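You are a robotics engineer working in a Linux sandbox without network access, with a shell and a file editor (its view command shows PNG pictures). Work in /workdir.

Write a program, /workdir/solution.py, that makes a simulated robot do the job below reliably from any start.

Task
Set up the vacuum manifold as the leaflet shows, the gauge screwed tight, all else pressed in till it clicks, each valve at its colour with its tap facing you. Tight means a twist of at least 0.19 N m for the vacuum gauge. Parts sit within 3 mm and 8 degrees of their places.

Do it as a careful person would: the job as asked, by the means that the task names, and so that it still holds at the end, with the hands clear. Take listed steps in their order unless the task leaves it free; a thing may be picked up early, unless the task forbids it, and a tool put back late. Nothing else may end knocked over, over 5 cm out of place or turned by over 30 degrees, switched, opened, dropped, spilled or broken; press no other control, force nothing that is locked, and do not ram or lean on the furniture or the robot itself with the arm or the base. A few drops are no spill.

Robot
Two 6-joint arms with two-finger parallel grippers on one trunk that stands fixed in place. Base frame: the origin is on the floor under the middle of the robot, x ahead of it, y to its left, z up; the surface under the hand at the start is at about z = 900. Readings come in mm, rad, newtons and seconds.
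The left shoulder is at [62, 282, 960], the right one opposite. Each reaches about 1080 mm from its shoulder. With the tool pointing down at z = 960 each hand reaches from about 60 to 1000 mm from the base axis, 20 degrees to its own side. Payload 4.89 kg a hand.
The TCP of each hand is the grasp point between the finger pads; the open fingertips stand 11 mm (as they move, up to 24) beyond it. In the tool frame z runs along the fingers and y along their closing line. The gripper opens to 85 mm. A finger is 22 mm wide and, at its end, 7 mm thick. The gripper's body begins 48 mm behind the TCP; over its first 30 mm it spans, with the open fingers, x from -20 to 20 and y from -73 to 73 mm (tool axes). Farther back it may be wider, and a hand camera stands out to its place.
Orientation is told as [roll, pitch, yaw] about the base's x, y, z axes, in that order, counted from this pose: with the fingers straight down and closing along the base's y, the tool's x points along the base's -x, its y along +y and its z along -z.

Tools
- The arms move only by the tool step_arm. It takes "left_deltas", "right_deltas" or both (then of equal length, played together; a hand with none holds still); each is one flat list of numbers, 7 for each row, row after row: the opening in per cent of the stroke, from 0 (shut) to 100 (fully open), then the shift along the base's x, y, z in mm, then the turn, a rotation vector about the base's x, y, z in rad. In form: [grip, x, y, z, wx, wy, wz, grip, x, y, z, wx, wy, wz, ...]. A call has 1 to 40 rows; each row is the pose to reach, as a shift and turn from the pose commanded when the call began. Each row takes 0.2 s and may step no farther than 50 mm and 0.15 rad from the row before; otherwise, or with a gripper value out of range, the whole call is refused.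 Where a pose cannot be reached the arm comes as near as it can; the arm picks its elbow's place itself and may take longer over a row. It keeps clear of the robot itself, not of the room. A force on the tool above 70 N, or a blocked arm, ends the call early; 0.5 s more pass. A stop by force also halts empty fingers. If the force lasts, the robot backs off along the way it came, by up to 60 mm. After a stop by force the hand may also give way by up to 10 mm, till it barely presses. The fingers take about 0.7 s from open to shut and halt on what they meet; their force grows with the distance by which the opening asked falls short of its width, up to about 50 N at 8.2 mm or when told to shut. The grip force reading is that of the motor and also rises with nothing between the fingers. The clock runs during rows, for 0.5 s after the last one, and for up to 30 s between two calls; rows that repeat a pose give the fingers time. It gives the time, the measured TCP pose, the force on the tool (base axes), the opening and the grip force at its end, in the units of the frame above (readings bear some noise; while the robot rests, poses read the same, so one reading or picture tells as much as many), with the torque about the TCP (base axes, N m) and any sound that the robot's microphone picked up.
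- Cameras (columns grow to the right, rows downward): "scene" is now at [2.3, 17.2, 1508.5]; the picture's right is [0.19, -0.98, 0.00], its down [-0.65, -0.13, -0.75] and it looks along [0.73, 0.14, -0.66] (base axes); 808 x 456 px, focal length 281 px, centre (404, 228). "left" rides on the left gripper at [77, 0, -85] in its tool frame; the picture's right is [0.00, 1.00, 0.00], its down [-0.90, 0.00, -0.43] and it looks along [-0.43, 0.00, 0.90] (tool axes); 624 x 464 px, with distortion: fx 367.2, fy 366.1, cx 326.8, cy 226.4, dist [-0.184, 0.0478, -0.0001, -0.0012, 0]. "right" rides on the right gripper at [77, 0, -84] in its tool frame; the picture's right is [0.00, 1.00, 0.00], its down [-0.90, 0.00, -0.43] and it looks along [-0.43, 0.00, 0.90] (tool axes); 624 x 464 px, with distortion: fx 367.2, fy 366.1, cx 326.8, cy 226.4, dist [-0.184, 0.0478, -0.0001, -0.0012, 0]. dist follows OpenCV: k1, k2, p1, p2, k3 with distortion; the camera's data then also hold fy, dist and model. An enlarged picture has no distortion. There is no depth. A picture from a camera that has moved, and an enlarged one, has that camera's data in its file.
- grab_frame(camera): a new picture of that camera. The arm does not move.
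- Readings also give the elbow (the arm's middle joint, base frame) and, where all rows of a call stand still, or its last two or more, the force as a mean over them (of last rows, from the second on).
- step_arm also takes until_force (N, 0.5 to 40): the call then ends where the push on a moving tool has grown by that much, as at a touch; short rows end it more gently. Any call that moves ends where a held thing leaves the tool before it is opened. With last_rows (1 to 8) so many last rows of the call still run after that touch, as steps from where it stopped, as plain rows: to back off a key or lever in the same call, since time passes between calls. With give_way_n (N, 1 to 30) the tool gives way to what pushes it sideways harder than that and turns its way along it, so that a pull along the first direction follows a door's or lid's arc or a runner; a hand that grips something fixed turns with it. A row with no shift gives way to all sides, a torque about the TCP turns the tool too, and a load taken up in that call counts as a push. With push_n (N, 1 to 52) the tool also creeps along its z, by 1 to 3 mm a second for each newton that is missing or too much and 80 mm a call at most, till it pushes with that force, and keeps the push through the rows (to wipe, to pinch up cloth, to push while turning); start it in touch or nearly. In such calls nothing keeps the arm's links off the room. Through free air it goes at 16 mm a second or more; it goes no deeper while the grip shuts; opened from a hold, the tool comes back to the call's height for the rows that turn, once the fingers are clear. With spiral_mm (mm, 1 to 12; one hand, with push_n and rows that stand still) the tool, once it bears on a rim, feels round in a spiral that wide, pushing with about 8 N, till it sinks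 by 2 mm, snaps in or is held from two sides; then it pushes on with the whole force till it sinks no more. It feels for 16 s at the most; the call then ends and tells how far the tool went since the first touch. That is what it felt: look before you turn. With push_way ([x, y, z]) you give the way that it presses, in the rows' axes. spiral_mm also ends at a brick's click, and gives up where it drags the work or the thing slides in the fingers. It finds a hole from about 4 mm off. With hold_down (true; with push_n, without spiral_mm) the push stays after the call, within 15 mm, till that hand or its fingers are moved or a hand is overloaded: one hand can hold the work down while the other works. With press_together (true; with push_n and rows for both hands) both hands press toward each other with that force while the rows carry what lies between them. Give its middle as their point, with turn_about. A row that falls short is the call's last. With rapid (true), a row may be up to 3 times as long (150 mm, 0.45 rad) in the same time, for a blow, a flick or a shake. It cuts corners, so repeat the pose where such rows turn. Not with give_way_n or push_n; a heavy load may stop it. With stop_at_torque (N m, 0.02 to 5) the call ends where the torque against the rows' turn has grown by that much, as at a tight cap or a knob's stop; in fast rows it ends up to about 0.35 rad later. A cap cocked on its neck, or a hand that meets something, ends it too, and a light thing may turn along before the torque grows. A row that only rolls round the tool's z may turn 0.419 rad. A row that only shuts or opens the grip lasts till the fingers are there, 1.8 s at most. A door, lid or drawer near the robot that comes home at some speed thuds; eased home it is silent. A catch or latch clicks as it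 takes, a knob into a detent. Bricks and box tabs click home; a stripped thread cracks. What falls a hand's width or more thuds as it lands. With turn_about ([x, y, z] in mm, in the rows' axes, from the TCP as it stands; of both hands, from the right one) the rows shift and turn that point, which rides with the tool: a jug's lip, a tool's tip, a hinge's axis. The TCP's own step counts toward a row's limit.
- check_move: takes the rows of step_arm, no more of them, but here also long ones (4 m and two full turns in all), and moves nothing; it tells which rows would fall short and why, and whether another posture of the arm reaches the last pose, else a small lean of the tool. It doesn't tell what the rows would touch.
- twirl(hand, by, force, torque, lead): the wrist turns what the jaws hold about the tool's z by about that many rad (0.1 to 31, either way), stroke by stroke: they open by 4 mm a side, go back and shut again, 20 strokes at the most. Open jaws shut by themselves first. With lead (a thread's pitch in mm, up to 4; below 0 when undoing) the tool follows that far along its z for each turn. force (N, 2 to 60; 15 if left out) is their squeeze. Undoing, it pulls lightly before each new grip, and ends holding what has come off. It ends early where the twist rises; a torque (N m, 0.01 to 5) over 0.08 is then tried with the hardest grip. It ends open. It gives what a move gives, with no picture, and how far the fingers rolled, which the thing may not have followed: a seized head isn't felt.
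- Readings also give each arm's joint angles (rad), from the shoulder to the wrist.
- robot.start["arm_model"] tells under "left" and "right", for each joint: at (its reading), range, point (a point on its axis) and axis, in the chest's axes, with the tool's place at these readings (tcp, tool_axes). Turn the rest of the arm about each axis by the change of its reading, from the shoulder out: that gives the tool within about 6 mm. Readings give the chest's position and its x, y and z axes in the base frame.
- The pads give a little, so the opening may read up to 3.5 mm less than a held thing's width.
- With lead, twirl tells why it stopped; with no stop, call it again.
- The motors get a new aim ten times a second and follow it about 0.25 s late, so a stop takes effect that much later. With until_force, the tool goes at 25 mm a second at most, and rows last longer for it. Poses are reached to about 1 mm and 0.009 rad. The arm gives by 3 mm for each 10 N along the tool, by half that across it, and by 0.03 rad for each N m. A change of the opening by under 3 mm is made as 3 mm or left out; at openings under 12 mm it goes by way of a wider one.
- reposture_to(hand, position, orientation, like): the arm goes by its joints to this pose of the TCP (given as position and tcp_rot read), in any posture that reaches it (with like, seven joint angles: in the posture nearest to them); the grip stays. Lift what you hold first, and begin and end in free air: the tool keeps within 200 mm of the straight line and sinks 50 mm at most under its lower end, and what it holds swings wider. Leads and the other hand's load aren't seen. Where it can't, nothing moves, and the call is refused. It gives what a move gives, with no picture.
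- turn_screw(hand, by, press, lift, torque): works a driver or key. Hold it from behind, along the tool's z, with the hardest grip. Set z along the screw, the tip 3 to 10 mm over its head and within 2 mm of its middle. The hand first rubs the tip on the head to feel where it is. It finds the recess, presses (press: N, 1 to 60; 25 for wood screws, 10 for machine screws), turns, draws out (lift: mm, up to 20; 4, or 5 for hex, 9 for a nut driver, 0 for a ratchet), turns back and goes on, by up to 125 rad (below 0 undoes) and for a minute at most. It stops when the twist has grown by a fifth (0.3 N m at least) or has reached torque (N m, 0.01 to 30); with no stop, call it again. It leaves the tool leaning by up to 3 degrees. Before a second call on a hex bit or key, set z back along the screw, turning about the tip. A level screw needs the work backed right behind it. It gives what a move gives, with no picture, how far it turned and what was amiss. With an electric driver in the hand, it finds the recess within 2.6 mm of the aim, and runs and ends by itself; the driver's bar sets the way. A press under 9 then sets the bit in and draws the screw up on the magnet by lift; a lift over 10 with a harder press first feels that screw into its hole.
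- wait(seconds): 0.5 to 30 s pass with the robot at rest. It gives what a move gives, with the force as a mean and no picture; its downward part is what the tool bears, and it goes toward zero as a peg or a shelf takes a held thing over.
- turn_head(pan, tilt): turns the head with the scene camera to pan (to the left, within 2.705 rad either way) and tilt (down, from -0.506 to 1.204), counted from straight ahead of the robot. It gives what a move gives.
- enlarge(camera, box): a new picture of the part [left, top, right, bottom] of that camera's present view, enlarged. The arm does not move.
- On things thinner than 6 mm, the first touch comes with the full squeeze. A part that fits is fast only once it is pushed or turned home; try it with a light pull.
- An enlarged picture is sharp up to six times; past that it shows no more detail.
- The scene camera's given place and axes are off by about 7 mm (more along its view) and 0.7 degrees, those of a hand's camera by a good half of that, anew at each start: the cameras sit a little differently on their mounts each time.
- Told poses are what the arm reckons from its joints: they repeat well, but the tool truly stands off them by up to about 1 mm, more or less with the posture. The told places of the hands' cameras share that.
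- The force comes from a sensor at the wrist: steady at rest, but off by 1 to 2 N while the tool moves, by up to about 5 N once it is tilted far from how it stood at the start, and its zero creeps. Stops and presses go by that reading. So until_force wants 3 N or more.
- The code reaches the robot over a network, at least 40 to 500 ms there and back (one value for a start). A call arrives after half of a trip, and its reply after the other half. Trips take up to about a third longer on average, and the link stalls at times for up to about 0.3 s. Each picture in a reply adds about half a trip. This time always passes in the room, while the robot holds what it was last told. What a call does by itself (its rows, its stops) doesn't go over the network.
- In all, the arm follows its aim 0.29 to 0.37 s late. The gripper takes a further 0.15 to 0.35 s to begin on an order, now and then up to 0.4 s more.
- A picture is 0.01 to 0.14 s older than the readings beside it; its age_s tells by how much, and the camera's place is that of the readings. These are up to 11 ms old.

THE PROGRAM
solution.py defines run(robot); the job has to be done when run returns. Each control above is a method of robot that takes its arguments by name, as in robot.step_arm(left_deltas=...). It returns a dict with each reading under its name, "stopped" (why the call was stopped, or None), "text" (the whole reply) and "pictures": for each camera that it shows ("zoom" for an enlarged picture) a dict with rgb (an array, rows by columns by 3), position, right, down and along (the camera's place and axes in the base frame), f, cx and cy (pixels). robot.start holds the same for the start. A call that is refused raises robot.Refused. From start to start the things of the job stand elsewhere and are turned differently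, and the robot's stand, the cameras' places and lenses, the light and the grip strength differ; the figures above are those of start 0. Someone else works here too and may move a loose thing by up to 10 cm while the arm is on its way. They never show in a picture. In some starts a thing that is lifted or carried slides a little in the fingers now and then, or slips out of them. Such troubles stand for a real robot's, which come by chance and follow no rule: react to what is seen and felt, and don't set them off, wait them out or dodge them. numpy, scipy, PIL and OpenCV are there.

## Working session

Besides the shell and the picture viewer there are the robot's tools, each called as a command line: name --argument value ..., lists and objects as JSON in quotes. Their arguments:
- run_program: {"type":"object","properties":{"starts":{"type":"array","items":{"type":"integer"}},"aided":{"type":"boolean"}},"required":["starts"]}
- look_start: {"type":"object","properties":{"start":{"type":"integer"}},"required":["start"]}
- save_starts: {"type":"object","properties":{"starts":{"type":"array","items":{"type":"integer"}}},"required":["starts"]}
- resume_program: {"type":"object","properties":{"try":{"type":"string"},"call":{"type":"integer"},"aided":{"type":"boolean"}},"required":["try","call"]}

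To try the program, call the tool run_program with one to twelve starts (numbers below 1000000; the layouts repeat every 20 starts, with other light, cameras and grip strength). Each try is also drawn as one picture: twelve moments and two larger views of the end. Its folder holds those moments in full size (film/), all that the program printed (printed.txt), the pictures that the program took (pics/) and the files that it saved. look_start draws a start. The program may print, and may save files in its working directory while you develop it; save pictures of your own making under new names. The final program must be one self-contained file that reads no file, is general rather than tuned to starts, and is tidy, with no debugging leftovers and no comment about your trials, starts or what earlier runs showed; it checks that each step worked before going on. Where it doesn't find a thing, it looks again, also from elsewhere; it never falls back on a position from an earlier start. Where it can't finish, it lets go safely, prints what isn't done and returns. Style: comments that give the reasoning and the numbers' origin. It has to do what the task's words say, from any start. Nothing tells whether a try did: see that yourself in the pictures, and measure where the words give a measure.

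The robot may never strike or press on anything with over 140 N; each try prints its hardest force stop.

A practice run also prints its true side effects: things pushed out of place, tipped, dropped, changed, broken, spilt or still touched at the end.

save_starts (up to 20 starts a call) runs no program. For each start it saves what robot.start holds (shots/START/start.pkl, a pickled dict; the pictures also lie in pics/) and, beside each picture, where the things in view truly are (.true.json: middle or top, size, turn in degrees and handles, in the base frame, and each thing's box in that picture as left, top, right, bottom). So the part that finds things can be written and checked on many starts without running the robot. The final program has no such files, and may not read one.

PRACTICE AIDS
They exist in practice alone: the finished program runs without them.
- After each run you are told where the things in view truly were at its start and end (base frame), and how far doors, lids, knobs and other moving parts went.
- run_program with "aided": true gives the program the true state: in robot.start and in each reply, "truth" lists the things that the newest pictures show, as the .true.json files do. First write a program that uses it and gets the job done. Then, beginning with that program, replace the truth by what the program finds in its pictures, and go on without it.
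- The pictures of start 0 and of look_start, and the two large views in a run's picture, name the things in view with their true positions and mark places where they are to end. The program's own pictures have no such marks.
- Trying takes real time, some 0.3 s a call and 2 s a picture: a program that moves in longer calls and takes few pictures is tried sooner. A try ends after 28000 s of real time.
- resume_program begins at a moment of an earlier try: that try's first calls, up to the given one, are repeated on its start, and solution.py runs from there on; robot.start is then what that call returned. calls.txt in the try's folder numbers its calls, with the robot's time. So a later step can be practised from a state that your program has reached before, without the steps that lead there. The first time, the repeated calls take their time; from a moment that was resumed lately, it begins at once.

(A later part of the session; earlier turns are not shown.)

```bash
cd /workdir && cat src/50_bench.py src/60_plan.py
```

```text
# ---------------------------------------------------------------------------
# What is known of the bench, and finding it in pictures.
# ---------------------------------------------------------------------------
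BENCH_HEIGHT = 900  # as the robot's description has it, till the manifold is measured
GOOD_FIT = 0.42  # between the agreement of false and of true fits


def level(x, y, z, yaw=0.0):
    return pose(rot(yaw * Z), (x, y, z))


def on_surface(shift_mm, turn_rad, height_mm=0.5):
    """Slack of a thing that stands level."""
    return vec(shift_mm, shift_mm, height_mm, 0.002, 0.002, turn_rad)


def find_level(view, shapes, near, reach, yaws, tolerance, height_mm=0.5):
    """Search for a thing that stands level, within `reach` (x, y) of a pose."""
    ranked = search(view, shapes, [near @ turn(yaw * Z) for yaw in yaws],
                    grid((*reach, 0), tolerance), tolerance, gap=3 * tolerance)
    return best_of(refine(view, shapes, guess, on_surface(tolerance * 2, 0.05, height_mm),
                          2 * tolerance, gap=tolerance) for _, guess in ranked[:3])


class Bench:
    def __init__(self):
        self.tray = self.manifold = self.holder = self.rack = self.leaflet = None
        self.fitted = {}  # name: (part, pose in the manifold's frame)
        self.loose = []  # (part, pose) as last seen

    @property
    def floor(self):
        return self.tray[2, 3]

    def places(self, part):
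        return [T for p, T in self.loose if p is part]

    def others(self, part, place):
        """The loose parts but this one.  A valve is the only one of its kind; other
        parts are told apart by their places."""
        return [(p, T) for p, T in self.loose if p is not part or (
            part not in VALVES.values() and norm(p.middle(T) - p.middle(place)) > 12)]

    def note(self, part, place):
        self.loose = self.others(part, place) + [(part, place)]

    def forget(self, part, place):
        self.loose = self.others(part, place)

    def fixtures(self):
        """(pose, solids) of what is large enough to hide a part or to carry it."""
        body = [Block((-34, -167, -70), (26, 127, -12)), Block((-54, -155, -70), (46, 122, -52)),
                Block((-9, -192, -70), (1, -160, -28))]
        found = [(self.manifold, body), (self.holder, solids(HOLDER)), (self.rack, RACK)]
        return [(T, shapes) for T, shapes in found if T is not None]

    def screens(self):
        return (self.fixtures() + self.board()
                + [(self.manifold @ T, part.shapes) for part, T in self.fitted.values()])

    def ground(self):
        return [(self.tray, [Block((-150, -420, -99), (150, 420, 0)),
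                             Block((-2000, -2000, -99), (2000, 2000, -TRAY_FLOOR))])]

    def board(self):
        """The leaflet with the wedge under it."""
        if self.leaflet is None:
            return []
        return [(self.leaflet @ turn(math.pi / 6 * Y), [Block((0, 0, 0), (120, 420, 302))])]

    def obstacles(self, without=None, ground=True):
        """(pose, solids) of all that the arms must keep off."""
        fixed = [Block((sx * 143, -420, -9), (sx * 150, 420, 8)) for sx in (-1, 1)]
        fixed += [Block((-150, sy * 413, -9), (150, sy * 420, 8)) for sy in (-1, 1)]
        fixed += [Block((222, -2000, -99), (900, 2000, 700))]  # the shelf and all under it
        found = [(self.tray, fixed)] + self.screens() + self.ground() * ground
        if self.manifold is not None:
            found.append((self.manifold, [Block((-8, -160, -20), (8, 108, 0))]))
        return found + [(T, p.shapes) for p, T in (self.others(*without) if without else self.loose)]

    def levels(self, point):
        """Heights of the surfaces on which a part seen about here may rest."""
        inside = np.abs(apply(inv(self.tray), point))[:2] - (150, 420)
        found = [self.floor] * bool(inside.max() < 20) + [self.floor - TRAY_FLOOR] * bool(inside.max() > -5)
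        for T, shapes in self.fixtures():
            top = vec(*apply(inv(T), point)[:2], shapes[0].high[2])
            if shapes[0].distance(top) < 8:
                found.append(apply(T, top)[2])
        return found

    def plausible(self, view, part, place):
        """Whether a part would show fairly whole there, and not be inside a fixture."""
        body = apply(place, part.hull[part.hull[:, 2] > 0])
        return (clearance(self.fixtures(), body).min() > -4
                and view.shows(apply(inv(view.camera), body)).mean() > 0.55)

    def guesses(self, view, part, pixel):
        """Rough poses, best first, of a part whose telling colour shows at a pixel."""
        poses = []
        for height in self.levels(view.at_height(pixel, self.floor + 12)):
            for R in part.rests:
                mark = R @ part.mark
                poses.append(pose(R, view.at_height(pixel, height + mark[2] - part.foot(pose(R))) - mark))
        ranked = search(view, part.shapes, poses, grid((6, 6, 0), 1.2), 1.2)
        return (T for score, T in ranked if score > 0.15 and self.plausible(view, part, T))

    def settle(self, view, part, guess):
        """Fit a part to a view, knowing that it rests on something."""
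        height = min(self.levels(part.middle(guess)), key=lambda z: abs(z - part.foot(guess)))
        score, place = refine(view, part.shapes, guess, vec(4, 4, 4, 0.2, 0.2, 0.2), 2.5,
                              belief=lambda T: [(part.foot(T) - height) / 0.3])
        return score * self.plausible(view, part, place), place

    def sightings(self, view, part):
        """Pixels at which the telling colour of a loose part shows on the bench."""
        taken = [T[:3, 3] + (0, 0, 10) for _, T in self.fitted.values()]
        taken += [BOSS] + PORTS + [p + (-21, 0, -12) for p in PORTS]
        for pixel in view.blobs(part.colour, self.floor, 30, 900):
            point = view.at_height(pixel, self.floor + 12)
            x, y, _ = apply(inv(self.tray), point)
            if -400 < x < 215 and abs(y) < 650 and all(
                    norm(view.at_height(pixel, p[2]) - p) > 11 for p in apply(self.manifold, taken)):
                tops = [view.at_height(pixel, z + 12) for z in self.levels(point)]
                if view.shows(apply(inv(view.camera), tops)).any():
                    yield pixel

    def known(self, view, part, pixel):
        """Poses of the known parts that account for a sighting."""
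        return [T for T in self.places(part)
                if norm(view.at_height(pixel, apply(T, part.mark)[2]) - apply(T, part.mark)) < 14]

    def spot(self, view, part, pixel):
        """(agreement, pose) of the part at a sighting.  Where one was seen before, that
        pose is tried first, which saves the search."""
        found = [self.settle(view, part, T) for T in self.known(view, part, pixel)]
        if best_of(found)[0] < part.sure:
            found += [self.settle(view, part, T) for T in itertools.islice(self.guesses(view, part, pixel), 6)]
        return best_of(found)


def racked(view, part, rack):
    """(agreement, pose) of each part of this kind that stands in the rack, best first."""
    cells = [rack @ shift(cell + (0, 0, RACKED_AT[part])) for cell in grid((40, 80, 0), 20)]
    found = []
    for _, guess in search(view, part.shapes, cells, grid((10, 10, 0), 1.0), 1.0)[:12]:
        if all(norm(guess[:3, 3] - T[:3, 3]) > 20 for _, T in found):
            found.append(refine(view, part.shapes, guess, vec(2, 2, 0.5, 0.004, 0.004, 0.01), 1.5))
    return sorted(found, key=lambda result: -result[0])


def clearance(obstacles, points):
    """Each point's distance from the nearest obstacle."""
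    nearest = np.full(points.shape[:-1], np.inf)
    flat = points.reshape(-1, 3)
    centre = flat.mean(0)
    radius = norm(flat - centre).max()
    for T, shapes in obstacles:
        back = inv(T)
        near = [s for s in solids(shapes) if s.distance(apply(back, centre)) < radius + 70]
        local = apply(back, points) if near else None
        for shape in near:
            nearest = np.minimum(nearest, shape.distance(local))
    return nearest


# ---------------------------------------------------------------------------
# Planning: clear ways, places to look from, and grasps.
# ---------------------------------------------------------------------------
def up(T, mm):
    return shift(0, 0, mm) @ T


def back(T, mm):
    """A tool pose drawn back along its fingers."""
    return T @ shift(0, 0, -mm)


def arm_room(hand, T, obstacles):
    """Room round the forearm and the wrist, which are at most 58 mm in radius."""
    joints = hand.chain.solve(T)
    if joints is None:
        return np.inf
    points = hand.chain.forward(joints)[1]
    spine = np.concatenate([between(a, b, 30) for a, b in zip(points[2:5], points[3:])] + [points[2:]])
    return clearance(obstacles, spine).min() - 58


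def within_reach(hand, T):
    """T, drawn toward the arm's foot as far as the arm needs."""
    inward = unit((hand.chain.points[0] - T[:3, 3]) * (1, 1, 0))
    return next((shift(mm * inward) @ T for mm in range(0, 300, 20)
                 if hand.chain.reaches(shift(mm * inward) @ T)), T)


def travel(hand, goal, bench):
    """Go to a pose by a way that is clear of all that is known, and high enough to
    pass over loose things that aren't: the tallest stands 73 mm above the tray."""
    obstacles = bench.obstacles()
    points = hull(fingers(max(hand.width, hand.opening)) + WRIST, 12)
    if hand.part:
        points = np.r_[points, apply(hand.grasp, hand.part.hull)]
    ways = [[goal]] if norm(goal[:3, 3] - hand.aim[:3, 3]) < 60 else []
    for height in bench.floor + vec(85, 130, 175, 220, 300):
        ways.append([within_reach(hand, up(T, max(0, height - apply(T, points)[:, 2].min())))
                     for T in (hand.aim, goal)] + [goal])
    for stops in ways:
        room = [min(clearance(obstacles, apply(T, points)).min(), arm_room(hand, T, obstacles))
                for T in [hand.aim] + hand.path(stops, 25) + [goal]]
        if min(room) > min(12, room[0] - 1, max(room[-1] - 1, 2)):
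            return hand.move(*stops)
    raise Trouble(f"there is no clear way for the {hand.side} arm")


def vantage(hand, bench, point, distance, yaw=0.0, lean=0.0):
    """A tool pose whose camera looks at a point from this distance.  At yaw 0 it looks
    from the robot's side.  The tool leans, or turns, further where the arm needs it."""
    obstacles = bench.obstacles()
    points = hull(fingers(hand.opening) + WRIST, 12)
    outward = unit((point - hand.chain.points[0]) * (1, 1, 0))
    for extra, spin in itertools.product((0, 0.2, 0.4, 0.6), (0, -0.5, 0.5)):
        R = rot(extra * np.cross(outward, Z)) @ rot((yaw + spin) * Z) @ rot(-lean * Y) @ DOWN
        T = pose(R, point - R @ apply(hand.mount, (0, 0, distance)))
        if (hand.chain.reaches(T) and arm_room(hand, T, obstacles) > 15
                and clearance(obstacles, apply(T, points)).min() > 15):
            return T
    raise Trouble(f"the {hand.side} hand has no place to look from")


# A planned grasp: its cost, the tool's pose, the part's width there, and the opening
# to come with: 3.5 mm to spare on each side, and not under 12 mm, as smaller openings
# go by way of a wider one.
class Grasp(collections.namedtuple("Grasp", "cost tool width")):
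    @property
    def opening(self):
        return max(self.width + 7, 12.5)


LEANS = np.radians((0, -15, 15, -30, 30))


def grasps(place, holds):
    """All the ways to take a part by these holds.  Leaning the tool, and taking the
    part near a pad's edge, each add to the cost."""
    axis = place[:3, 2]
    for hold in holds:
        point, reach = apply(place, hold.point), fingertips(hold.width)
        if hold.line is not None:
            lines = [place[:3, :3] @ hold.line]
        elif abs(axis[2]) > 0.8:
            lines = [place[:3, :3] @ line for line in FLATS[:6]]
        else:
            lines = [rot(lean * axis) @ unit(np.cross(axis, Z)) for lean in LEANS]
        for line, lean, side in itertools.product(lines, LEANS, (1, -1)):
            z = rot(lean * line) @ unit(line[2] * line - Z)
            R = axes_from(z, side * np.cross(line, z))
            if angle(z, -Z) < 0.7:
                for offset, depth in itertools.product(hold.offsets, hold.depths):
                    cost = hold.cost + 2 * angle(z, -Z) + 0.08 * abs(offset) + 0.3 * (hold.depths[0] - depth)
                    yield Grasp(cost, pose(R, point - R @ (offset, 0, reach - depth)), hold.width)


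@functools.lru_cache(None)
def finger_points(width, opening):
    """Points on the hand at an opening, with the fingers as long as at this width."""
    longer = vec(0, 0, fingertips(width) - fingertips(opening))
    boxes = fingers(opening)
    return np.r_[hull(boxes[0::4], 3), hull(boxes[1::4], 4), hull(boxes[2::4] + boxes[3::4] + WRIST, 9)] + longer


def best_grasp(hand, bench, part, place, candidates):
    """The cheapest grasp that the arm reaches and that leaves room round the fingers."""
    ground, others = bench.ground(), bench.obstacles(without=(part, place), ground=False)
    body = apply(place, hull(part.shapes, 1.5))
    # A small cost on turning keeps the choice from flipping between looks.
    ranked = sorted((g._replace(cost=g.cost + 0.1 * angle(g.tool[:3, 0], hand.aim[:3, 0]))
                     for g in candidates), key=lambda g: g.cost)
    best = None
    for grasp in ranked:
        if best and grasp.cost >= best.cost:
            break
        T, points = grasp.tool, finger_points(grasp.width, grasp.opening)
        if clearance(ground, apply(T, points)).min() < 0.7:
            continue
        room = clearance(others, apply(T, points)).min()
        cost = grasp.cost + 1.2 * max(0, 3.5 - room)
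        if room < 0.3 or best and cost >= best.cost:
            continue
        # Nothing of the part but the place of the hold may meet the shutting fingers.
        if clearance([(T, fingers(grasp.width + 2.4))], body).min() < 0.3:
            continue
        way = np.concatenate([apply(back(T, mm), points) for mm in (8, 18, 35)])
        if (clearance(others, way).min() > min(room, 2) - 0.3 and hand.chain.reaches(T)
                and hand.chain.reaches(back(T, 55)) and arm_room(hand, T, others) > 10):
            best = grasp._replace(cost=cost)
    return best
```

```bash
cd /workdir && cat src/70_scout.py src/80_job.py
```

```text
# ---------------------------------------------------------------------------
# Finding things, and finding them again.
# ---------------------------------------------------------------------------
SMALL_TURNS = np.radians(np.arange(-12, 13, 4))
SIDES = (0.0, -0.9, 0.9)  # yaws to look from, one after the other


class Scout:
    """The two hands as eyes.  One works at a time, while the other waits aside."""

    def __init__(self, robot):
        self.link, self.bench = Link(robot), Bench()
        self.left, self.right = Hand(self.link, "left"), Hand(self.link, "right")

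    def park(self, hand):
        """In front of its own shoulder, higher than anything on the bench."""
        place = upright(vec(390, math.copysign(370, hand.chain.points[0][1]), BENCH_HEIGHT + 310))
        if self.bench.tray is None:
            hand.move(place)
        elif norm(hand.aim[:3, 3] - place[:3, 3]) > 5:
            travel(hand, place, self.bench)

    def go(self, hand, goal):
        self.park(self.right if hand is self.left else self.left)
        travel(hand, goal, self.bench)

    def face(self, hand, point, distance, yaw=0.0, lean=0.0):
        self.go(hand, vantage(hand, self.bench, point, distance, yaw, lean))

    def look(self, hand, at=None, span=None):
        """A view that knows what stands in the way of loose parts."""
        view = hand.look(at, span)
        view.screens += self.bench.screens()
        return view

    def find_tray(self):
        """Search the head's picture for the tray, over all of the bench in reach."""
        picture = self.link.start["pictures"]["scene"]
        for pan in (0.0, 0.3, -0.3, None):
            camera = pose(axes_from(vec(*picture["along"]), vec(*picture["right"])), picture["position"])
            view = View(picture, camera, bench_white(picture["rgb"]))
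            score, tray = find_level(view, TRAY, level(750, 0, BENCH_HEIGHT + TRAY_FLOOR), (250, 280),
                                     SMALL_TURNS, 8)
            # This camera is coarse, and the arms hide some of the rim.
            if score > 0.3:
                self.bench.tray = level(*tray[:3, 3], heading(tray[:3, 0]))
                return
            if pan is not None:
                self.park(self.left)
                self.park(self.right)
                self.link.call("turn_head", pan=pan, tilt=0.7)
                picture = self.link.call("grab_frame", camera="scene")["pictures"]["scene"]
        raise Trouble("the tray wasn't found")

    def locate(self, hand, name, shapes, near, reach, span, height_mm=0.5):
        """Find a fixture near a pose on the tray: first in a whole picture, then in an
        enlarged one.  Gives its pose and both views."""
        for yaw in SIDES:
            self.face(hand, near[:3, 3], 360, yaw)
            wide = hand.look()
            wide.white = hand.white = bench_white(wide.rgb)
            _, place = find_level(wide, shapes, near, reach, SMALL_TURNS, 3, height_mm)
            close = hand.look(place[:3, 3], span)
            score, place = refine(close, shapes, place, on_surface(3, 0.02, height_mm), 2.5, gap=1.5)
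            if score > GOOD_FIT:
                return place, wide, close
        raise Trouble(f"the {name} wasn't found")

    def find_manifold(self, hand):
        bench = self.bench
        bench.manifold, _, far = self.locate(hand, "manifold", MANIFOLD, up(bench.tray, MANIFOLD_HEIGHT),
                                             (120, 150), 360, 4.0)
        return far

    def set_up(self, hand):
        """Calibrate a hand's camera; the manifold's height gives the tray's."""
        bench = self.bench
        for _ in range(3):
            self.park(hand)
            hand.see_pads()
            far = self.find_manifold(hand)
            self.face(hand, apply(bench.manifold, (0, -25, 0)), 190)
            score, manifold = hand.calibrate([far, hand.look()], bench.manifold)
            if score > GOOD_FIT:
                bench.manifold, bench.tray[2, 3] = manifold, manifold[2, 3] - MANIFOLD_HEIGHT
                return
        raise Trouble(f"the {hand.side} camera couldn't be calibrated")

    def fit_tray(self, view):
        score, tray = find_level(view, TRAY, self.bench.tray, (45, 45), np.radians((-3, 0, 3)), 2.5, 0.1)
        if score > GOOD_FIT:
            self.bench.tray = tray

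    def find_rack(self):
        """The rack stands in the right half of the tray, with the gauge and the columns."""
        bench = self.bench
        bench.rack, wide, close = self.locate(self.right, "rack", RACK, bench.tray @ shift(0, -280, 0),
                                              (120, 150), 230)
        self.fit_tray(wide)
        self.note_racked(close)

    def note_racked(self, view):
        bench = self.bench
        view.screens.append((bench.rack, RACK))
        bench.loose = [(part, T) for part, T in bench.loose if part not in RACKED_AT]
        bench.loose += [(part, T) for part in RACKED_AT for score, T in racked(view, part, bench.rack)
                        if score > GOOD_FIT]

    def find_leaflet(self):
        """It stands beyond the tray's left end, where the left forearm may meet it."""
        bench = self.bench
        near = bench.tray @ shift(0, 480, -TRAY_FLOOR)
        for yaw in (0.7, 1.1):
            self.face(self.left, apply(near, (80, 80, 100)), 560, yaw, 0.45)
            score, place = find_level(self.left.look(), LEAFLET, near, (240, 100),
                                      np.radians(np.arange(-10, 31, 2.5)), 5)
            if score > 0.3:
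                bench.leaflet = place
                return

    def find_holder(self):
        """The holder lies in the left half of the tray, with most loose parts about it."""
        bench = self.bench
        bench.holder, wide, _ = self.locate(self.left, "holder", HOLDER, bench.tray @ shift(0, 280, 0),
                                            (120, 150), 230)
        self.fit_tray(wide)
        wide.screens += bench.screens()
        self.survey(self.left, wide)

    def wanted(self):
        """The kinds of valves and stoppers that may still lie about."""
        placed = [part for part, _ in self.bench.fitted.values()] + [self.left.part, self.right.part]
        return ([part for part in VALVES.values() if part not in placed]
                + [STOPPER] * (placed.count(STOPPER) < PORT_COLOURS.count("black")))

    def survey(self, hand, wide):
        """Enlarge each patch of a telling colour that no known part accounts for."""
        bench = self.bench
        for part in self.wanted():
            for pixel in bench.sightings(wide, part):
                if not bench.known(wide, part, pixel):
                    self.inspect(hand, wide.at_height(pixel, bench.floor + 12))

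    def inspect(self, hand, point):
        """Bring up to date what is known of the parts in a close-up about a point."""
        bench = self.bench
        view = self.look(hand, point, 120)
        kinds = self.wanted()
        found = [(*bench.spot(view, part, pixel), part) for part in kinds
                 for pixel in bench.sightings(view, part)]
        bench.loose = [(part, T) for part, T in bench.loose
                       if part not in kinds or not bench.plausible(view, part, T)]
        for score, place, part in sorted(found, key=lambda entry: entry[0]):
            if score > GOOD_FIT:
                bench.note(part, place)

    def seek(self, part):
        """The place of a loose part of this kind.  If none is known, look all along the
        tray, then from other sides, for what hides behind the holder or the manifold."""
        bench = self.bench
        if part in RACKED_AT:
            if not bench.places(part):
                self.find_rack()
        else:
            for yaw, (x, y) in itertools.product((0.0, -1.4, 1.4), ((0, 0), (0, 330), (-230, 0), (0, -300))):
                if bench.places(part):
                    break
                hand = self.left if y >= 0 else self.right
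                self.face(hand, apply(bench.tray, (x + 40, y, 0)), 330, yaw)
                self.survey(hand, self.look(hand))
        if not bench.places(part):
            raise Trouble(f"no {part.name} was found")
        return bench.places(part)

    def find_again(self, hand, part, place):
        """Look at a loose part from close by; it may have been moved."""
        bench = self.bench
        if part in RACKED_AT:
            view = self.look(hand, apply(place, (0, 0, part.length)), 110)
            score, found = refine(view, part.shapes, place, vec(3, 3, 0.7, 0.004, 0.004, 0.01), 3)
            bench.forget(part, place)
            if score > GOOD_FIT:
                bench.note(part, found)
        else:
            self.inspect(hand, part.middle(place))
        for found in bench.places(part):
            if norm(part.middle(found) - part.middle(place)) < 25:
                return found
        raise Trouble(f"the {part.name} isn't where it was")

    def check_manifold(self, hand, point):
        """Fit the manifold afresh in this hand's own view, from close by: the errors of
        the arm and the camera then drop out between the held part and its port."""
        bench = self.bench
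        view = hand.look(point, 190)
        view.screens += [(bench.manifold @ T, part.shapes) for part, T in bench.fitted.values()]
        if hand.part:
            view.screens.append((hand.tool @ hand.grasp, hand.part.shapes))
        # The round bodies of the fitted parts stand in for the ports that they hide.
        shapes = MANIFOLD + [Rod(0, part.length - 2 * (part is STOPPER), 7, at=T[:3, 3], rims=(1,))
                             for part, T in bench.fitted.values() if part not in RACKED_AT]
        score, found = refine(view, shapes, bench.manifold, on_surface(2, 0.003, 0.7), 2.5, gap=0.7)
        if score < GOOD_FIT:
            raise Trouble("the manifold isn't where it was")
        bench.manifold = found

    def check_width(self, hand):
        """Shut fingers are empty."""
        if hand.width < 2:
            part, hand.part = hand.part, None
            raise Trouble(f"the {part.name} slipped from the {hand.side} hand")

    def check_load(self, hand):
        """Fit the held part in the hand's own view: it shifts as the fingers shut, and
        it may slide later.  Whatever it does, its axis stays midway between the pads."""
        self.check_width(hand)
        part, tool = hand.part, hand.tool
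        guess = tool @ hand.grasp
        view = hand.look(part.middle(guess), part.length + 50)
        score, found = refine(view, part.shapes, guess, vec(2, 2, 2, 0.05, 0.05, 0.05), 3, gap=0.6,
                              belief=lambda T: apply(inv(tool) @ T, (0 * Z, 30 * Z))[:, 1] / 0.1)
        if score < 0.35:  # lower than GOOD_FIT, as the pads hide the clearest edges
            raise Trouble(f"the {part.name} doesn't sit as it should in the {hand.side} hand")
        # One picture tells the distance only to about 1.5 mm.  The grasp told it to
        # about 0.6 mm, unless the part has plainly moved since.
        sight = unit(part.middle(found) - view.camera[:3, 3])
        moved = part.middle(found) - part.middle(guess)
        doubt = 0.6 + norm(np.cross(moved, sight))
        hand.grasp = inv(tool) @ shift(-sight * (moved @ sight) * 1.5 ** 2 / (1.5 ** 2 + doubt ** 2)) @ found
# ---------------------------------------------------------------------------
# The job.
# ---------------------------------------------------------------------------
HOVER = 55  # how far back the hand stops for a last look
TOUCH = 4.0  # N: just above the noise of a moving tool


def pinches(place):
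    """Grasps of a lying part by its lower end alone, with the camera on the side of its
    top: they leave the top free for the other hand."""
    return [g for g in grasps(place, [PINCH]) if g.tool[:3, 0] @ place[:3, 2] > 0.99]


def from_above(part, place, line, lean=vec(0, 0, 0)):
    """The tool's pose for a grasp round a part's top, closing along a line."""
    z = rot(lean) @ -place[:3, 2]
    point = apply(place, (0, 0, part.length - part.bite / 2))
    return pose(axes_from(z, np.cross(line, z)), point - z * (fingertips(part.width) - part.bite / 2))


class Job(Scout):
    def pick(self, hand, part, place, ways):
        """Take a loose part by the best of the grasps that `ways` gives for its pose."""
        bench = self.bench
        for look in range(4):
            grasp = best_grasp(hand, bench, part, place, ways(place))
            if not grasp:
                raise Trouble(f"the {hand.side} hand can't get at the {part.name}")
            hover, hand.opening = back(grasp.tool, HOVER), grasp.opening
            change = inv(hand.aim) @ hover
            if look and norm(change[:3, 3]) < 20 and norm(rotvec(change[:3, :3])) < 0.3:
                break
            self.go(hand, hover)
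            place = self.find_again(hand, part, place)
        else:
            raise Trouble(f"the {part.name} looks different each time")
        hand.move(back(grasp.tool, 35), back(grasp.tool, 16), stride=10)
        if hand.feel(grasp.tool, TOUCH):
            if norm(hand.aim[:3, 3] - grasp.tool[:3, 3]) > 2.5:
                raise Trouble(f"the fingers met something beside the {part.name}")
            hand.move(back(hand.aim, 1))
        hand.grip(0)
        bench.forget(part, place)
        if abs(hand.width - grasp.width + 1) > 3:
            hand.grip(grasp.opening)
            bench.note(part, place)
            raise Trouble(f"the fingers didn't shut on the {part.name} as they should")
        hand.part, hand.grasp = part, inv(hand.tool) @ place
        hand.move(up(hand.aim, 20), up(hand.aim, 60), stride=10)
        self.check_width(hand)

    def let_go(self, hand, by=9):
        """Open a little, and draw back along the fingers."""
        hand.grip(hand.width + by)
        hand.part = None
        hand.move(back(hand.aim, 15), back(hand.aim, HOVER), stride=15)

    def lay_down(self, hand):
        """Lay the held part on the free bench in front of the tray, midway between the
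        arms, and turned so that the right wrist can pinch it."""
        bench, part = self.bench, hand.part
        table = bench.floor - TRAY_FLOOR
        points = np.r_[finger_points(hand.width, hand.width + 9), apply(hand.grasp, part.hull)]
        for y, yaw in itertools.product((0, 80, -80), (0, 0.8, -0.8, 1.6, -1.6)):
            tool = turn(yaw * Z) @ hand.aim
            spot = vec(apply(bench.tray, (-225, 0, 0))[0], y, 0)
            tool = shift((spot - part.middle(tool @ hand.grasp)) * (1, 1, 0)) @ tool
            tool = up(tool, table - apply(tool, points)[:, 2].min())
            place = tool @ hand.grasp
            toward_top = heading(-place[:3, 2])
            if (hand.chain.reaches(tool) and clearance(bench.obstacles(ground=False), apply(tool, points)).min() > 20
                    and all(self.right.chain.reaches(upright(place[:3, 3], toward_top + d)) for d in (-0.3, 0, 0.3))):
                self.go(hand, up(tool, 25))
                hand.feel(up(tool, -1), TOUCH)
                self.let_go(hand)
                bench.note(part, place)
                return self.find_again(hand, part, place)
        raise Trouble(f"there is no free place for the {part.name}")

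    def hand_over(self):
        """The right hand holds a part by its lower end; the left takes it round its top.
        Both lean by 45 degrees, so that the wrists and cameras stay apart."""
        giver, taker, part = self.right, self.left, self.right.part
        meeting = vec(apply(self.bench.tray, (-130, 0, 0))[0], 0, self.bench.floor + 170)
        self.go(giver, pose(axes_from(vec(0, 1, -1), vec(0, 1, 1)), meeting))
        self.check_load(giver)
        place = giver.tool @ giver.grasp
        line = giver.tool[:3, 1]
        if part in VALVES.values():
            line = max((place[:3, :3] @ flat for flat in FLATS), key=lambda flat: flat @ line)
        tool = from_above(part, place, line)
        taker.opening = part.width + 12
        travel(taker, back(tool, 110), self.bench)
        taker.move(back(tool, 25), stride=20)
        if taker.feel(tool, TOUCH):
            raise Trouble(f"the left hand met the {part.name} too early")
        taker.grip(0)
        if abs(taker.width - part.width + 1) > 2.5:
            taker.grip(part.width + 12)
            raise Trouble(f"the left hand missed the {part.name}")
        taker.part, taker.grasp = part, inv(taker.tool) @ giver.tool @ giver.grasp
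        self.let_go(giver, 22)

    def fetch(self, part):
        """Get a valve or stopper into the left hand, held round its top."""
        bench = self.bench
        place = self.seek(part)[0]
        if place[2, 2] > 0.9:
            return self.pick(self.left, part, place, lambda T: [
                Grasp(0, from_above(part, T, T[:3, :3] @ line), part.width) for line in FLATS])
        pinch = best_grasp(self.right, bench, part, place, pinches(place))
        if not pinch or pinch.cost > 1:
            options = [(best_grasp(hand, bench, part, place, grasps(place, part.holds)), hand)
                       for hand in (self.left, self.right)]
            hand = min(options, key=lambda option: option[0].cost if option[0] else np.inf)[1]
            self.pick(hand, part, place, lambda T: grasps(T, part.holds))
            place = self.lay_down(hand)
        self.pick(self.right, part, place, pinches)
        self.hand_over()

    def facing(self, hand, part, grasp, seat):
        """The seat (manifold frame), turned as the part is to sit on it, or None if the
        hand can't get there.  A valve's tap faces the robot; the other parts are round,
        and go in whichever way leaves the fingers room."""
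        bench, options = self.bench, []
        obstacles, points = bench.obstacles(), finger_points(part.width, part.width + 9)
        for yaw in [math.pi] if part in VALVES.values() else YAWS:
            tool = bench.manifold @ seat @ turn(yaw * Z) @ inv(grasp)
            room = clearance(obstacles, apply(tool, points)).min()
            if room > 1.5 and hand.chain.reaches(tool) and hand.chain.reaches(up(tool, TIP + 10)):
                options.append((min(room, 6) - angle(tool[:3, 0], hand.aim[:3, 0]), seat @ turn(yaw * Z)))
        return best_of(options)[1]

    def take_racked(self, part, seat):
        """Take the gauge or a column with the right hand, which alone reaches the rack.
        For the far ports its wrist has to lean back toward the shoulder, so it takes a
        column with the least lean that will do at the seat."""
        hand, places = self.right, self.seek(part)
        for lean in np.radians((0, -10, 10, -20, 20, -30, 30, -38, 38, -45, 45)):
            def ways(T):
                return [Grasp(0, from_above(part, T, line, lean * line), part.width) for line in FLATS]

            if self.facing(hand, part, inv(ways(np.eye(4))[0].tool), seat) is not None:
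                options = [(best_grasp(hand, self.bench, part, T, ways(T)), T) for T in places]
                cost, place = best_of((-grasp.cost, T) for grasp, T in options if grasp)
                if place is not None:
                    return self.pick(hand, part, place, ways)
        raise Trouble(f"the right hand can't bring the {part.name} to its place")

    def line_up(self, hand, seat):
        """Hold the part over its seat, and look at both.  Gives the turned seat and the
        tool's pose with the part home."""
        bench = self.bench
        self.check_width(hand)
        seat = self.facing(hand, hand.part, hand.grasp, seat)
        if seat is None:
            raise Trouble(f"the {hand.side} hand can't bring the {hand.part.name} to its place")
        self.go(hand, up(bench.manifold @ seat @ inv(hand.grasp), TIP + 10))
        self.check_load(hand)
        self.check_manifold(hand, apply(bench.manifold, seat[:3, 3]))
        return seat, bench.manifold @ seat @ inv(hand.grasp)

    def enter(self, hand, home, rim):
        """Feel the tip into its hole, and give the tool's pose there.  A tip slides in
        from 0.8 mm off; one that stops higher than `rim` above home is on the rim.  It
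        is then tried round about, first along the line of sight, where the doubt is most."""
        sight = heading((home @ hand.grasp)[:3, 3] - (home @ hand.mount)[:3, 3])
        rings = [(0, 0)] + [(1.3, a) for a in (180, 0, 120, 240, 60, 300)] + [(2.6, a) for a in range(0, 360, 45)]
        for radius, degrees in rings:
            goal = shift(rot((sight + math.radians(degrees)) * Z) @ (radius * X)) @ home
            hand.move(up(goal, TIP + 3), stride=4)
            hand.feel(up(goal, -3), 6.0, 1.0)
            height = hand.aim[2, 3] - goal[2, 3]
            if height < rim:
                return
            hand.move(up(hand.aim, TIP + 3 - height), stride=4)
            self.check_width(hand)
        raise Trouble(f"the {hand.part.name} didn't find its hole")

    def press_home(self, hand):
        """Press till it clicks.  The arm gives way like a spring, about 1.8 N for each mm,
        so each step adds some 6 N; a push fit takes 45 N at most."""
        start, rest = hand.aim, hand.read("wrist_force")[2]
        for depth in np.arange(3.5, 45, 3.5):
            reply = hand.play([up(start, 1.75 - depth), up(start, -depth)])
            clicked = "snap" in reply["text"] or "click" in reply["text"]
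            if clicked or reply["stopped"] or hand.read("wrist_force")[2] - rest > 52:
                break
        hand.move(up(hand.aim, hand.tool[2, 3] - hand.aim[2, 3]), stride=5)
        if not clicked:
            hand.move(up(hand.aim, TIP + 10), stride=4)
            raise Trouble(f"the {hand.part.name} didn't click home")

    def screw_tight(self, hand):
        """The thread has a pitch of 1 mm and takes about three turns.  0.25 N m is a
        third more than the job asks for, which covers the sensor's error."""
        for _ in range(6):
            reply = self.link.call("twirl", hand=hand.side, by=2 * math.pi, force=20, torque=0.25, lead=1.0)
            hand.aim, hand.opening, hand.part = hand.tool, hand.width, None
            if "twist" in (reply["stopped"] or ""):
                return hand.move(back(hand.aim, 30), stride=15)
        raise Trouble("the gauge didn't come tight")

    def fit_part(self, name, part, seat):
        hand = self.right if part in RACKED_AT else self.left
        if hand.part is not part:
            if part in RACKED_AT:
                self.take_racked(part, seat)
            else:
                self.fetch(part)
        seat, home = self.line_up(hand, seat)
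        if part is GAUGE:
            self.enter(hand, home, 6.5)
            self.screw_tight(hand)
        else:
            self.enter(hand, home, 5.5)
            self.press_home(hand)
            self.let_go(hand)
        self.bench.fitted[name] = part, seat


def steps():
    """(name, part, seat) in the leaflet's order.  The columns go on from the far port,
    so that the leaning hand is always over valves that are still bare."""
    ports = list(enumerate(zip(PORT_COLOURS, PORTS), 1))
    yield "the gauge", GAUGE, shift(BOSS)
    yield from ((f"the stopper in port {n}", STOPPER, shift(p)) for n, (c, p) in ports if c == "black")
    yield from ((f"the valve in port {n}", VALVES[c], shift(p)) for n, (c, p) in ports if c != "black")
    yield from ((f"the column on valve {n}", COLUMN, up(shift(p), VALVES[c].length))
                for n, (c, p) in ports if c != "black")


def run(robot):
    job = Job(robot)
    job.find_tray()
    job.set_up(job.right)
    job.find_rack()
    job.set_up(job.left)
    job.find_leaflet()
    job.find_holder()
    for step in steps():
        job.fit_part(*step)
    job.park(job.left)
    job.park(job.right)
```

```bash
cd /workdir && cat dev/wrap.py dev/ov.py dev/plantest.py dev/build.py dev/x1.py dev/x2.py dev/lib.py; ls runs | tail -20
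```

```text
# ---- development wrapper (not part of the solution) ----
import pickle,time,traceback,sys
np.set_printoptions(precision=2,suppress=True,linewidth=200)
LOG=dict(views=[],fits=[]); N=[0]; DEPTH=[0]; JOB=[None]
def say(*a): print(f"{N[0]:3d} {JOB[0].link.readings['time_s']:6.1f}"+' '*DEPTH[0],*a,flush=True)
_call=Link.call
def call(self,name,**k):
    r=_call(self,name,**k); N[0]+=1
    if r.get('stopped') or 'heard' in r['text']:
        h='left' if 'left_deltas' in k or k.get('hand')=='left' else 'right'
        say('  .',name,h,(r.get('stopped') or '').replace('the force on the tool changed by as much as was asked','touch')[:75].replace('; the commanded pose is',''),[l for l in r['text'].split('\n') if 'heard' in l],r[h+'_position'],r[h+'_wrist_force'])
    return r
Link.call=call
_look=Hand.look
def look(self,at=None,span=None):
    v=_look(self,at,span); v.n=N[0]; LOG['views'].append(dict(n=v.n,side=self.side,tool=v.tool,camera=v.camera,white=v.white,width=self.width,truth=self.link.readings.get('truth'))); return v
Hand.look=look
def nameof(shapes):
    for k,p in [(p.name,p.shapes) for p in [*VALVES.values(),STOPPER,COLUMN,GAUGE]]+[('manifold',MANIFOLD),('tray',TRAY),('holder',HOLDER),('rack',RACK),('leaflet',LEAFLET)]:
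        if p is shapes or p[0] is shapes[0] and len(p)<len(shapes): return k
_refine=refine
def refine(view,shapes,guess,*a,**k):
    s,T=_refine(view,shapes,guess,*a,**k)
    who=sys._getframe(1).f_code.co_name
    LOG['fits'].append(dict(n=getattr(view,'n',0),name=nameof(shapes),score=s,T=T,guess=guess,who=who,camera=view.camera,screens=[(P,[dict(t=type(x).__name__,**x.__dict__) if isinstance(x,Block) else None for x in sh]) for P,sh in view.screens]))
    if who not in ('settle','racked','<genexpr>'):
        say('  fit',who,nameof(shapes),f'{s:.2f}',T[:3,3],'d',T[:3,3]-guess[:3,3],np.degrees(rotvec(T[:3,:3]@guess[:3,:3].T)).round(1))
    return s,T
def traced(cls,name,show=None):
    f=getattr(cls,name)
    def g(self,*a,**k):
        say(name,*[getattr(x,'side',getattr(x,'name',x if isinstance(x,(str,int)) else '')) for x in a]); DEPTH[0]+=1
        try: r=f(self,*a,**k)
        except Trouble as e:
            if not getattr(e,'said',0): say('!!',e); e.said=1
            raise
        finally: DEPTH[0]-=1
        if show: show(self,r,*a)
        return r
    setattr(cls,name,g)
def desc(p,T): return f"{p.name[:3]}{np.round(p.middle(T)).astype(int)}t{math.degrees(angle(T[:3,2],Z)):.0f}"
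for n_ in 'set_up find_rack find_holder seek pick lay_down hand_over fetch line_up find_manifold enter press_home screw_tight take_racked recover fit_part'.split():
    if hasattr(Job,n_): traced(Job,n_)
traced(Job,'find_leaflet',lambda s,r:say('  leaflet',None if s.bench.leaflet is None else (s.bench.leaflet[:3,3],round(math.degrees(heading(s.bench.leaflet[:3,0])),1))))
_spot=Bench.spot
def spot(self,view,part,pixel):
    s,T=_spot(self,view,part,pixel); s>0.33 and say('  spot',f'{s:.2f}',desc(part,T)); return s,T
Bench.spot=spot
_cal=Hand.calibrate
def cal(self,views,m):
    r=_cal(self,views,m); d=inv(MOUNT)@self.mount; say('  cal',f'{r[0]:.2f}',d[:3,3],np.degrees(rotvec(d[:3,:3])),r[1][:3,3]); return r
Hand.calibrate=cal
_bg=best_grasp
def best_grasp(hand,bench,part,place,c):
    t=time.process_time(); g=_bg(hand,bench,part,place,c)
    say('  grasp',hand.side,None if not g else f"c{g.cost:.2f} w{g.width} lean{math.degrees(angle(g.tool[:3,2],-Z)):.0f} yaw{math.degrees(heading(-g.tool[:3,0])):.0f} {g.tool[:3,3]}",f'{time.process_time()-t:.1f}s'); return g
_cl=Scout.check_load
def cl(self,hand):
    _cl(self,hand); say('  load',f'w{hand.width}',hand.grasp[:3,3],'axis',hand.grasp[:3,2],'tap',hand.grasp[:3,0])
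Scout.check_load=cl
_fp=Job.fit_part
def fp(self,name,part,seat):
    dump(self,f's{N[0]}.pkl'); _fp(self,name,part,seat)
Job.fit_part=fp
_en=Job.enter
def en(self,hand,home,*a):
    say('  home',home[:3,3]); r=_en(self,hand,home,*a); say('  entered',hand.tool[:3,3]-home[:3,3]); self._home=home; return r
Job.enter=en
PARTS={p.name:p for p in [*VALVES.values(),STOPPER,COLUMN,GAUGE]}
def dump(job,name='state.pkl'):
    b=job.bench
    pickle.dump(dict(start={k:(v if k!='pictures' else {c:dict(p,rgb=np.ones(p['rgb'].shape,np.uint8)*200 if 0 else p['rgb'][::1] if c!='scene' else None) for c,p in v.items()}) for k,v in job.link.start.items() if k!='truth'},n=N[0],bench={k:getattr(b,k) for k in 'tray manifold holder rack leaflet'.split()},loose=[(p.name,T) for p,T in b.loose],fitted={k:(p.name,T) for k,(p,T) in b.fitted.items()},
        hands={h.side:dict(mount=h.mount,white=h.white,aim=h.aim,opening=h.opening,part=h.part and h.part.name,grasp=h.grasp) for h in (job.left,job.right)}),open(name,'wb'))
def restore(robot,path):
    d=pickle.load(open(path,'rb')); now=robot.start
    class R_:
        start=d['start']
        def __getattr__(s,k): return getattr(robot,k)
    job=Job(R_()); job.link.readings.update(now); JOB[0]=job; N[0]=d['n']; job.bench.__dict__.update(d['bench'])
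    job.bench.loose=[(PARTS[n],T) for n,T in d['loose']]; job.bench.fitted={k:(PARTS[n],T) for k,(n,T) in d['fitted'].items()}
    for h in (job.left,job.right): h.__dict__.update(d['hands'][h.side]); h.part=PARTS.get(h.part)
    return job
_init=Scout.__init__
def init(self,robot): _init(self,robot); JOB[0]=self
Scout.__init__=init
_run=run
def main(robot): _run(robot)
def run(robot):
    out=sys.stdout; sys.stdout=open('log.txt','w')
    try: main(robot)
    except Exception: traceback.print_exc(file=sys.stdout)
    pickle.dump(LOG,open('dbg.pkl','wb')); sys.stdout.close(); sys.stdout=out
    L=open('log.txt').read().split('\n'); print('\n'.join([l[:150] for l in L if '!!' in l or 'Error' in l or 'Not done' in l][-12:])); print('cpu',round(time.process_time()))
# python3 dev/ov.py RUN n1 n2 ... [raw]: pictures of a run with the fits drawn in -> v/a.png
exec(open('/workdir/dev/lib.py').read())
SH={p.name:p.shapes for p in [*VALVES.values(),STOPPER,COLUMN,GAUGE]}; SH.update(manifold=MANIFOLD,tray=TRAY,holder=HOLDER,rack=RACK,leaflet=LEAFLET)
def load(run):
    d=glob.glob(f'/workdir/runs/{run}*')[0]; return d,pickle.load(open(d+'/dbg.pkl','rb'))
def view_of(d,D,n):
    k=[e['n'] for e in D['views']].index(n); e=D['views'][k]; v=View(loadpic(sorted(glob.glob(f'{d}/pics/*_zoom.png'))[k-len(D['views'])]),e['camera'],e['white']); v.tool=e['tool']; v.screens=[(e['tool'],fingers(e['width']))]; v.e=e; return v
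def sheet(ims,cols=3,w=560):
    ims=[cv2.resize(i,(w,int(w*.735)),interpolation=cv2.INTER_AREA) for i in ims]; cols=min(cols,len(ims))
    while len(ims)%cols: ims.append(ims[0]*0)
    cv2.imwrite('/workdir/v/a.png',np.vstack([np.hstack(ims[i:i+cols]) for i in range(0,len(ims),cols)]))
if __name__=='__main__' and len(sys.argv)>1:
    ims=[]; raw='raw' in sys.argv
    for a in sys.argv[1:]:
        if a=='raw': continue
        if not a.isdigit() or len(a)==3 and a[0]=='0': d,D=load(a); continue
        n=int(a); v=view_of(d,D,n); best={}
        for f in D['fits']:
            if f['n']==n and f['name'] and f['score']>best.get(f['name'],{'score':0})['score']: best[f['name']]=f
        ims.append(label(draw(v,[] if raw else [(SH[k],inv(f['camera'])@f['T']) for k,f in best.items()],gap=1.0 if v.f>600 else 3),f"{n} "+' '.join(f"{k[:3]}{f['score']:.2f}" for k,f in best.items())))
    sheet(ims,3 if len(ims)!=4 else 2,560 if len(ims)>4 else 640)
exec(open('/workdir/dev/lib.py').read()); import types
st=pickle.load(open('/workdir/shots/0/start.pkl','rb')); link=types.SimpleNamespace(start=st,readings=st)
H=[Hand(link,'left'),Hand(link,'right')]; PARTS={p.name:p for p in [*VALVES.values(),STOPPER]}
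ALL=lambda p,T: grasps(T,p.holds)
order=['stopper','red valve','yellow valve','green valve','blue valve']
for s,d in pickle.load(open('/workdir/dev/benches.pkl','rb')).items():
    b=Bench(); b.tray,b.holder,b.manifold=d['tray'],d['holder'],d['manifold']; b.loose=[(PARTS[n],T) for n,T in d['loose']]
    out=[]; t0=time.time()
    for p,T in sorted(b.loose,key=lambda e:order.index(e[0].name)):
        if T[2,2]>0.9: out.append(p.name[:3]+' up'); b.forget(p,T); continue
        pin=best_grasp(H[1],b,p,T,pinches(T)); g=best_grasp(H[0],b,p,T,ALL(p,T))
        if g: room=clearance(b.obstacles(without=(p,T),ground=False),apply(g.tool,finger_points(g.width,g.opening))).min()
        out.append(p.name[:3]+(f' P{pin.cost:.1f}' if pin else '')+(f' c{g.cost:.1f} w{g.width:.0f} r{room:.1f} l{math.degrees(angle(g.tool[:3,2],-Z)):.0f}' if g else ' NONE')); b.forget(p,T)
    print(s,' | '.join(out),f'{time.time()-t0:.0f}s')
import glob,sys
# python3 dev/build.py [extra files]: src/*.py (+ extras) -> solution.py
parts=[open(f).read().strip('\n') for f in sorted(glob.glob('/workdir/src/*.py'))+sys.argv[1:]]
open('/workdir/solution.py','w').write('\n\n\n'.join(parts)+'\n')
def main(robot):
    j=Job(robot); j.find_tray(); say(j.bench.tray[:3,3])
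    j.set_up(j.right); j.find_rack(); j.set_up(j.left); j.find_leaflet(); j.find_holder()
    say([desc(p,T) for p,T in j.bench.loose]); dump(j,'s0.pkl')
    j.fetch(STOPPER); dump(j,'s1.pkl')
    j.line_up(j.left,shift(PORTS[2])); dump(j,'s2.pkl')
def main(robot):
    j=restore(robot,'/workdir/runs/012_start0/s2.pkl'); h=j.left; seat=shift(PORTS[2]); home=j.seated(h,seat)
    say('home',home[:3,3],'now',h.tool[:3,3])
    for dx,dy in ((0,0),(1,0),(-1,0),(0,1),(0,-1),(2,0),(-2,0),(0,2),(0,-2),(0,0)):
        H=shift(dx,dy,0)@home
        h.move(up(H,12),stride=3); p0=h.tool[:3,3]-home[:3,3]
        t=h.feel(up(H,3),5,1.0)
        say((dx,dy),'from',p0,'touch',t,h.tool[:3,3]-home[:3,3],h.read('wrist_force'))
        h.move(up(h.aim,12-(h.aim[2,3]-home[2,3])),stride=3)
    h.move(up(home,12),stride=3)
    for d in np.arange(10,-22,-1.5):
        r=h.play([up(home,d)]*2); say(d,h.tool[:3,3]-home[:3,3],h.read('wrist_force'),h.width)
        if 'snap' in r['text']: break
import glob,pickle,sys,json,time
sys.path.insert(0,'/workdir/dev')
from mont import mont
for _f in sorted(glob.glob('/workdir/src/*.py')): exec(compile(open(_f).read(),_f,'exec'))
np.set_printoptions(precision=2,suppress=True,linewidth=160)
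def told(pic): return pose(Rotation.from_matrix(np.stack([pic['right'],pic['down'],pic['along']],1)).as_matrix(),pic['position'])
def loadpic(path):
    p=json.load(open(path[:-4]+'.json')); p={k:(np.array(v) if isinstance(v,list) else v) for k,v in p.items()}; p['rgb']=cv2.imread(path)[...,::-1].copy(); return p
def draw(view,items,gamma=0.7,gap=0.6):
    im=(255*(np.clip(view.rgb[...,::-1],0,255)/255)**gamma).astype(np.uint8).copy()
    for shapes,place in items:
        P,_=outline(shapes,inv(place)[:3,3],gap); L=apply(place,P)
        if len(P)==0: continue
        for u in view.pixels(L[view.shows(L)]): cv2.circle(im,(int(u[0]*16),int(u[1]*16)),12,(255,0,255),-1,cv2.LINE_AA,4)
    return im
def geofit(make,g0,viewsets,reaches=(1.5,1,.6,.4,.3,.3),gap=0.8,sig=None):
    """joint fit of geometry g and a free pose per (view,place)"""
    g=np.array(g0,float); places=[p.copy() for _,p in viewsets]; n=len(g)
    for reach in reaches:
        rows=[];rhs=[];N=n+6*len(places)
        for k,(v,_) in enumerate(viewsets):
            pl=places[k]; sh=make(g); m=match_edges(v,sh,pl,reach,gap)
            if not m: continue
            P,nr,fo,st,sc=m; e=((v.pixels(apply(pl,P))-fo)*nr).sum(1)*sc
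            J=np.zeros((len(P),N)); eye=inv(pl)[:3,3]
            from scipy.spatial import cKDTree
            A,At=join([s.edges(eye,gap) for s in sh]); idx=cKDTree(np.c_[A]).query(P)[1]
            for i in range(n):
                for d in(1e-3,-1e-3):
                    B,_=join([s.edges(eye,gap) for s in make(g+d*np.eye(n)[i])])
                    if len(B)==len(A): J[:,i]=(((v.pixels(apply(pl,B[idx]))-fo)*nr).sum(1)*sc-e)/d; break
            for i in range(6): J[:,n+6*k+i]=(((v.pixels(apply(pl@step6(1e-4*np.eye(6)[i]),P))-fo)*nr).sum(1)*sc-e)/1e-4
            w=np.sqrt(st)/(1+(e/max(.3*reach,.6*sc))**2)/(.05+.5*sc)
            rows.append(J*w[:,None]); rhs.append(-e*w)
        J=np.vstack(rows+[np.diag(np.r_[1/np.array(sig if sig is not None else [1.]*n),np.tile([.3,.3,.3,5,5,5],len(places))])]); r=np.concatenate(rhs+[np.zeros(N)])
        d=np.linalg.lstsq(J,r,rcond=None)[0]; g+=d[:n]
        places=[p@step6(d[n+6*k:n+6*k+6]) for k,p in enumerate(places)]
    return g,places
import os
def logs(pattern='runs/01[012]_start*'):
    for d in sorted(glob.glob('/workdir/'+pattern),key=lambda s:int(s.split('start')[1])):
        if os.path.exists(d+'/log.pkl'): yield int(d.split('start')[1]),pickle.load(open(d+'/log.pkl','rb'))
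def bgr(p): return np.ascontiguousarray(p['rgb'][...,::-1]).astype(np.uint8)
def label(im,t): im=im.copy(); cv2.putText(im,str(t),(4,22),0,0.8,(0,255,255),2); return im
def calib(L,h):
    E=[e for e in L if e['tag']=='pads' and e['h']==h]; V=[View(e['pic'],MOUNT,1) for e in E]
    best=search(V[0],pads(E[0]['w']),[np.eye(4)],grid((10,10,14),0.8),0.8)[0]
    M0=inv(best[1])@MOUNT
    x,a=fit([(v,pads(e['w']),lambda x:inv(M0@step6(x))) for v,e in zip(V,E)],np.zeros(6),lambda x:x/np.r_[[3]*3,[.005]*3],(1.5,1,.7,.5,.4,.4),gap=.7)
    return M0@step6(x),a,best[0]
010_start23
010_start24
010_start25
010_start26
010_start27
010_start28
010_start29
011_start30
011_start31
011_start32
011_start33
011_start34
011_start35
011_start36
011_start37
011_start38
011_start39
012_start0
013_start0
014_start0
```

```bash
cd /workdir && tail -60 runs/014_start0/log.txt; ls runs/014_start0 | head -30; ls -d runs/010* runs/011*
```

```text
 60  226.1      grasp right c0.45 w13.8 lean0 yaw72 [708.31  77.79 931.59] 0.1s
 64  237.7   lay_down right
 69  249.8      spot 0.68 sto[432   0 907]t90
 69  249.8   pick right stopper  
 69  249.8      grasp right c0.91 w5.6 lean0 yaw-108 [426.96 -16.19 926.08] 0.0s
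 72  258.5      spot 0.68 sto[433   0 907]t89
 72  258.5      grasp right c0.60 w5.6 lean0 yaw-108 [427.25 -16.24 925.82] 0.0s
 76  269.3   hand_over
 78  272.4      fit check_load stopper 0.66 [ 527.85   21.61 1069.36] d [0.1  0.11 0.19] [-0.1  0.  -0. ]
 78  272.4      load w5.7 [11.79  0.02 18.81] axis [ 1.   -0.   -0.01] tap [-0. -1. -0.]
 84  290.3  line_up left 
 87  297.8     fit check_load stopper 0.72 [610.67 165.66 984.25] d [0.21 0.56 1.06] [-2.1 -0.1 -0. ]
 87  297.8     load w13.5 [-0.18  0.02 30.18] axis [ 0.03 -0.   -1.  ] tap [ 0. -1.  0.]
 88  297.8     fit check_manifold None 0.77 [611.05 144.55 964.14] d [ 0.13 -0.57 -0.29] [-0.1  0.  -0.5]
 88  297.8    home [611.02 163.76 994.32]
 88  297.8  enter left  
 90  305.3     . step_arm left stopped in row 15 (left hand): touch; the commanded pose now lies on the ro [] [611.2, 163.7, 995.9] [0.2, -1.1, 2.6]
 90  305.3    entered [ 0.18 -0.06  1.58]
 90  305.3  press_home left
 94  311.4     . step_arm left  ['heard: snap'] [610.8, 163.9, 994.8] [-4.1, 0.9, 28.6]
 97  317.8 fit_part the stopper in port 6 stopper 
 97  317.8  fetch stopper
 97  317.8   seek stopper
 97  317.8     grasp right None 0.0s
 97  317.8     grasp left None 0.7s
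 97  317.8     grasp right None 0.7s
 97  317.8   pick left stopper  
 97  317.8      grasp left None 0.7s
 97  317.8    !! the left hand can't get at the stopper
Traceback (most recent call last):
  File "solution.py", line 1725, in run
    try: main(robot)
         ~~~~^^^^^^^
  File "solution.py", line 1722, in main
    def main(robot): _run(robot)
                     ~~~~^^^^^^^
  File "solution.py", line 1631, in run
    job.fit_part(*step)
    ~~~~~~~~~~~~^^^^^^^
  File "solution.py", line 1698, in fp
    dump(self,f's{N[0]}.pkl'); _fp(self,name,part,seat)
                               ~~~^^^^^^^^^^^^^^^^^^^^^
  File "solution.py", line 1668, in g
    try: r=f(self,*a,**k)
           ~^^^^^^^^^^^^^
  File "solution.py", line 1599, in fit_part
    self.fetch(part)
    ~~~~~~~~~~^^^^^^
  File "solution.py", line 1668, in g
    try: r=f(self,*a,**k)
           ~^^^^^^^^^^^^^
  File "solution.py", line 1505, in fetch
    self.pick(hand, part, place, lambda T: grasps(T, part.holds))
    ~~~~~~~~~^^^^^^^^^^^^^^^^^^^^^^^^^^^^^^^^^^^^^^^^^^^^^^^^^^^^
  File "solution.py", line 1668, in g
    try: r=f(self,*a,**k)
           ~^^^^^^^^^^^^^
  File "solution.py", line 1417, in pick
    raise Trouble(f"the {hand.side} hand can't get at the {part.name}")
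<run_path>.Trouble: the left hand can't get at the stopper
calls.txt
dbg.pkl
film
film.png
log.txt
pics
printed.txt
s42.pkl
s58.pkl
s97.pkl
solution.py
runs/010_start20
runs/010_start21
runs/010_start22
runs/010_start23
runs/010_start24
runs/010_start25
runs/010_start26
runs/010_start27
runs/010_start28
runs/010_start29
runs/011_start30
runs/011_start31
runs/011_start32
runs/011_start33
runs/011_start34
runs/011_start35
runs/011_start36
runs/011_start37
runs/011_start38
runs/011_start39
```

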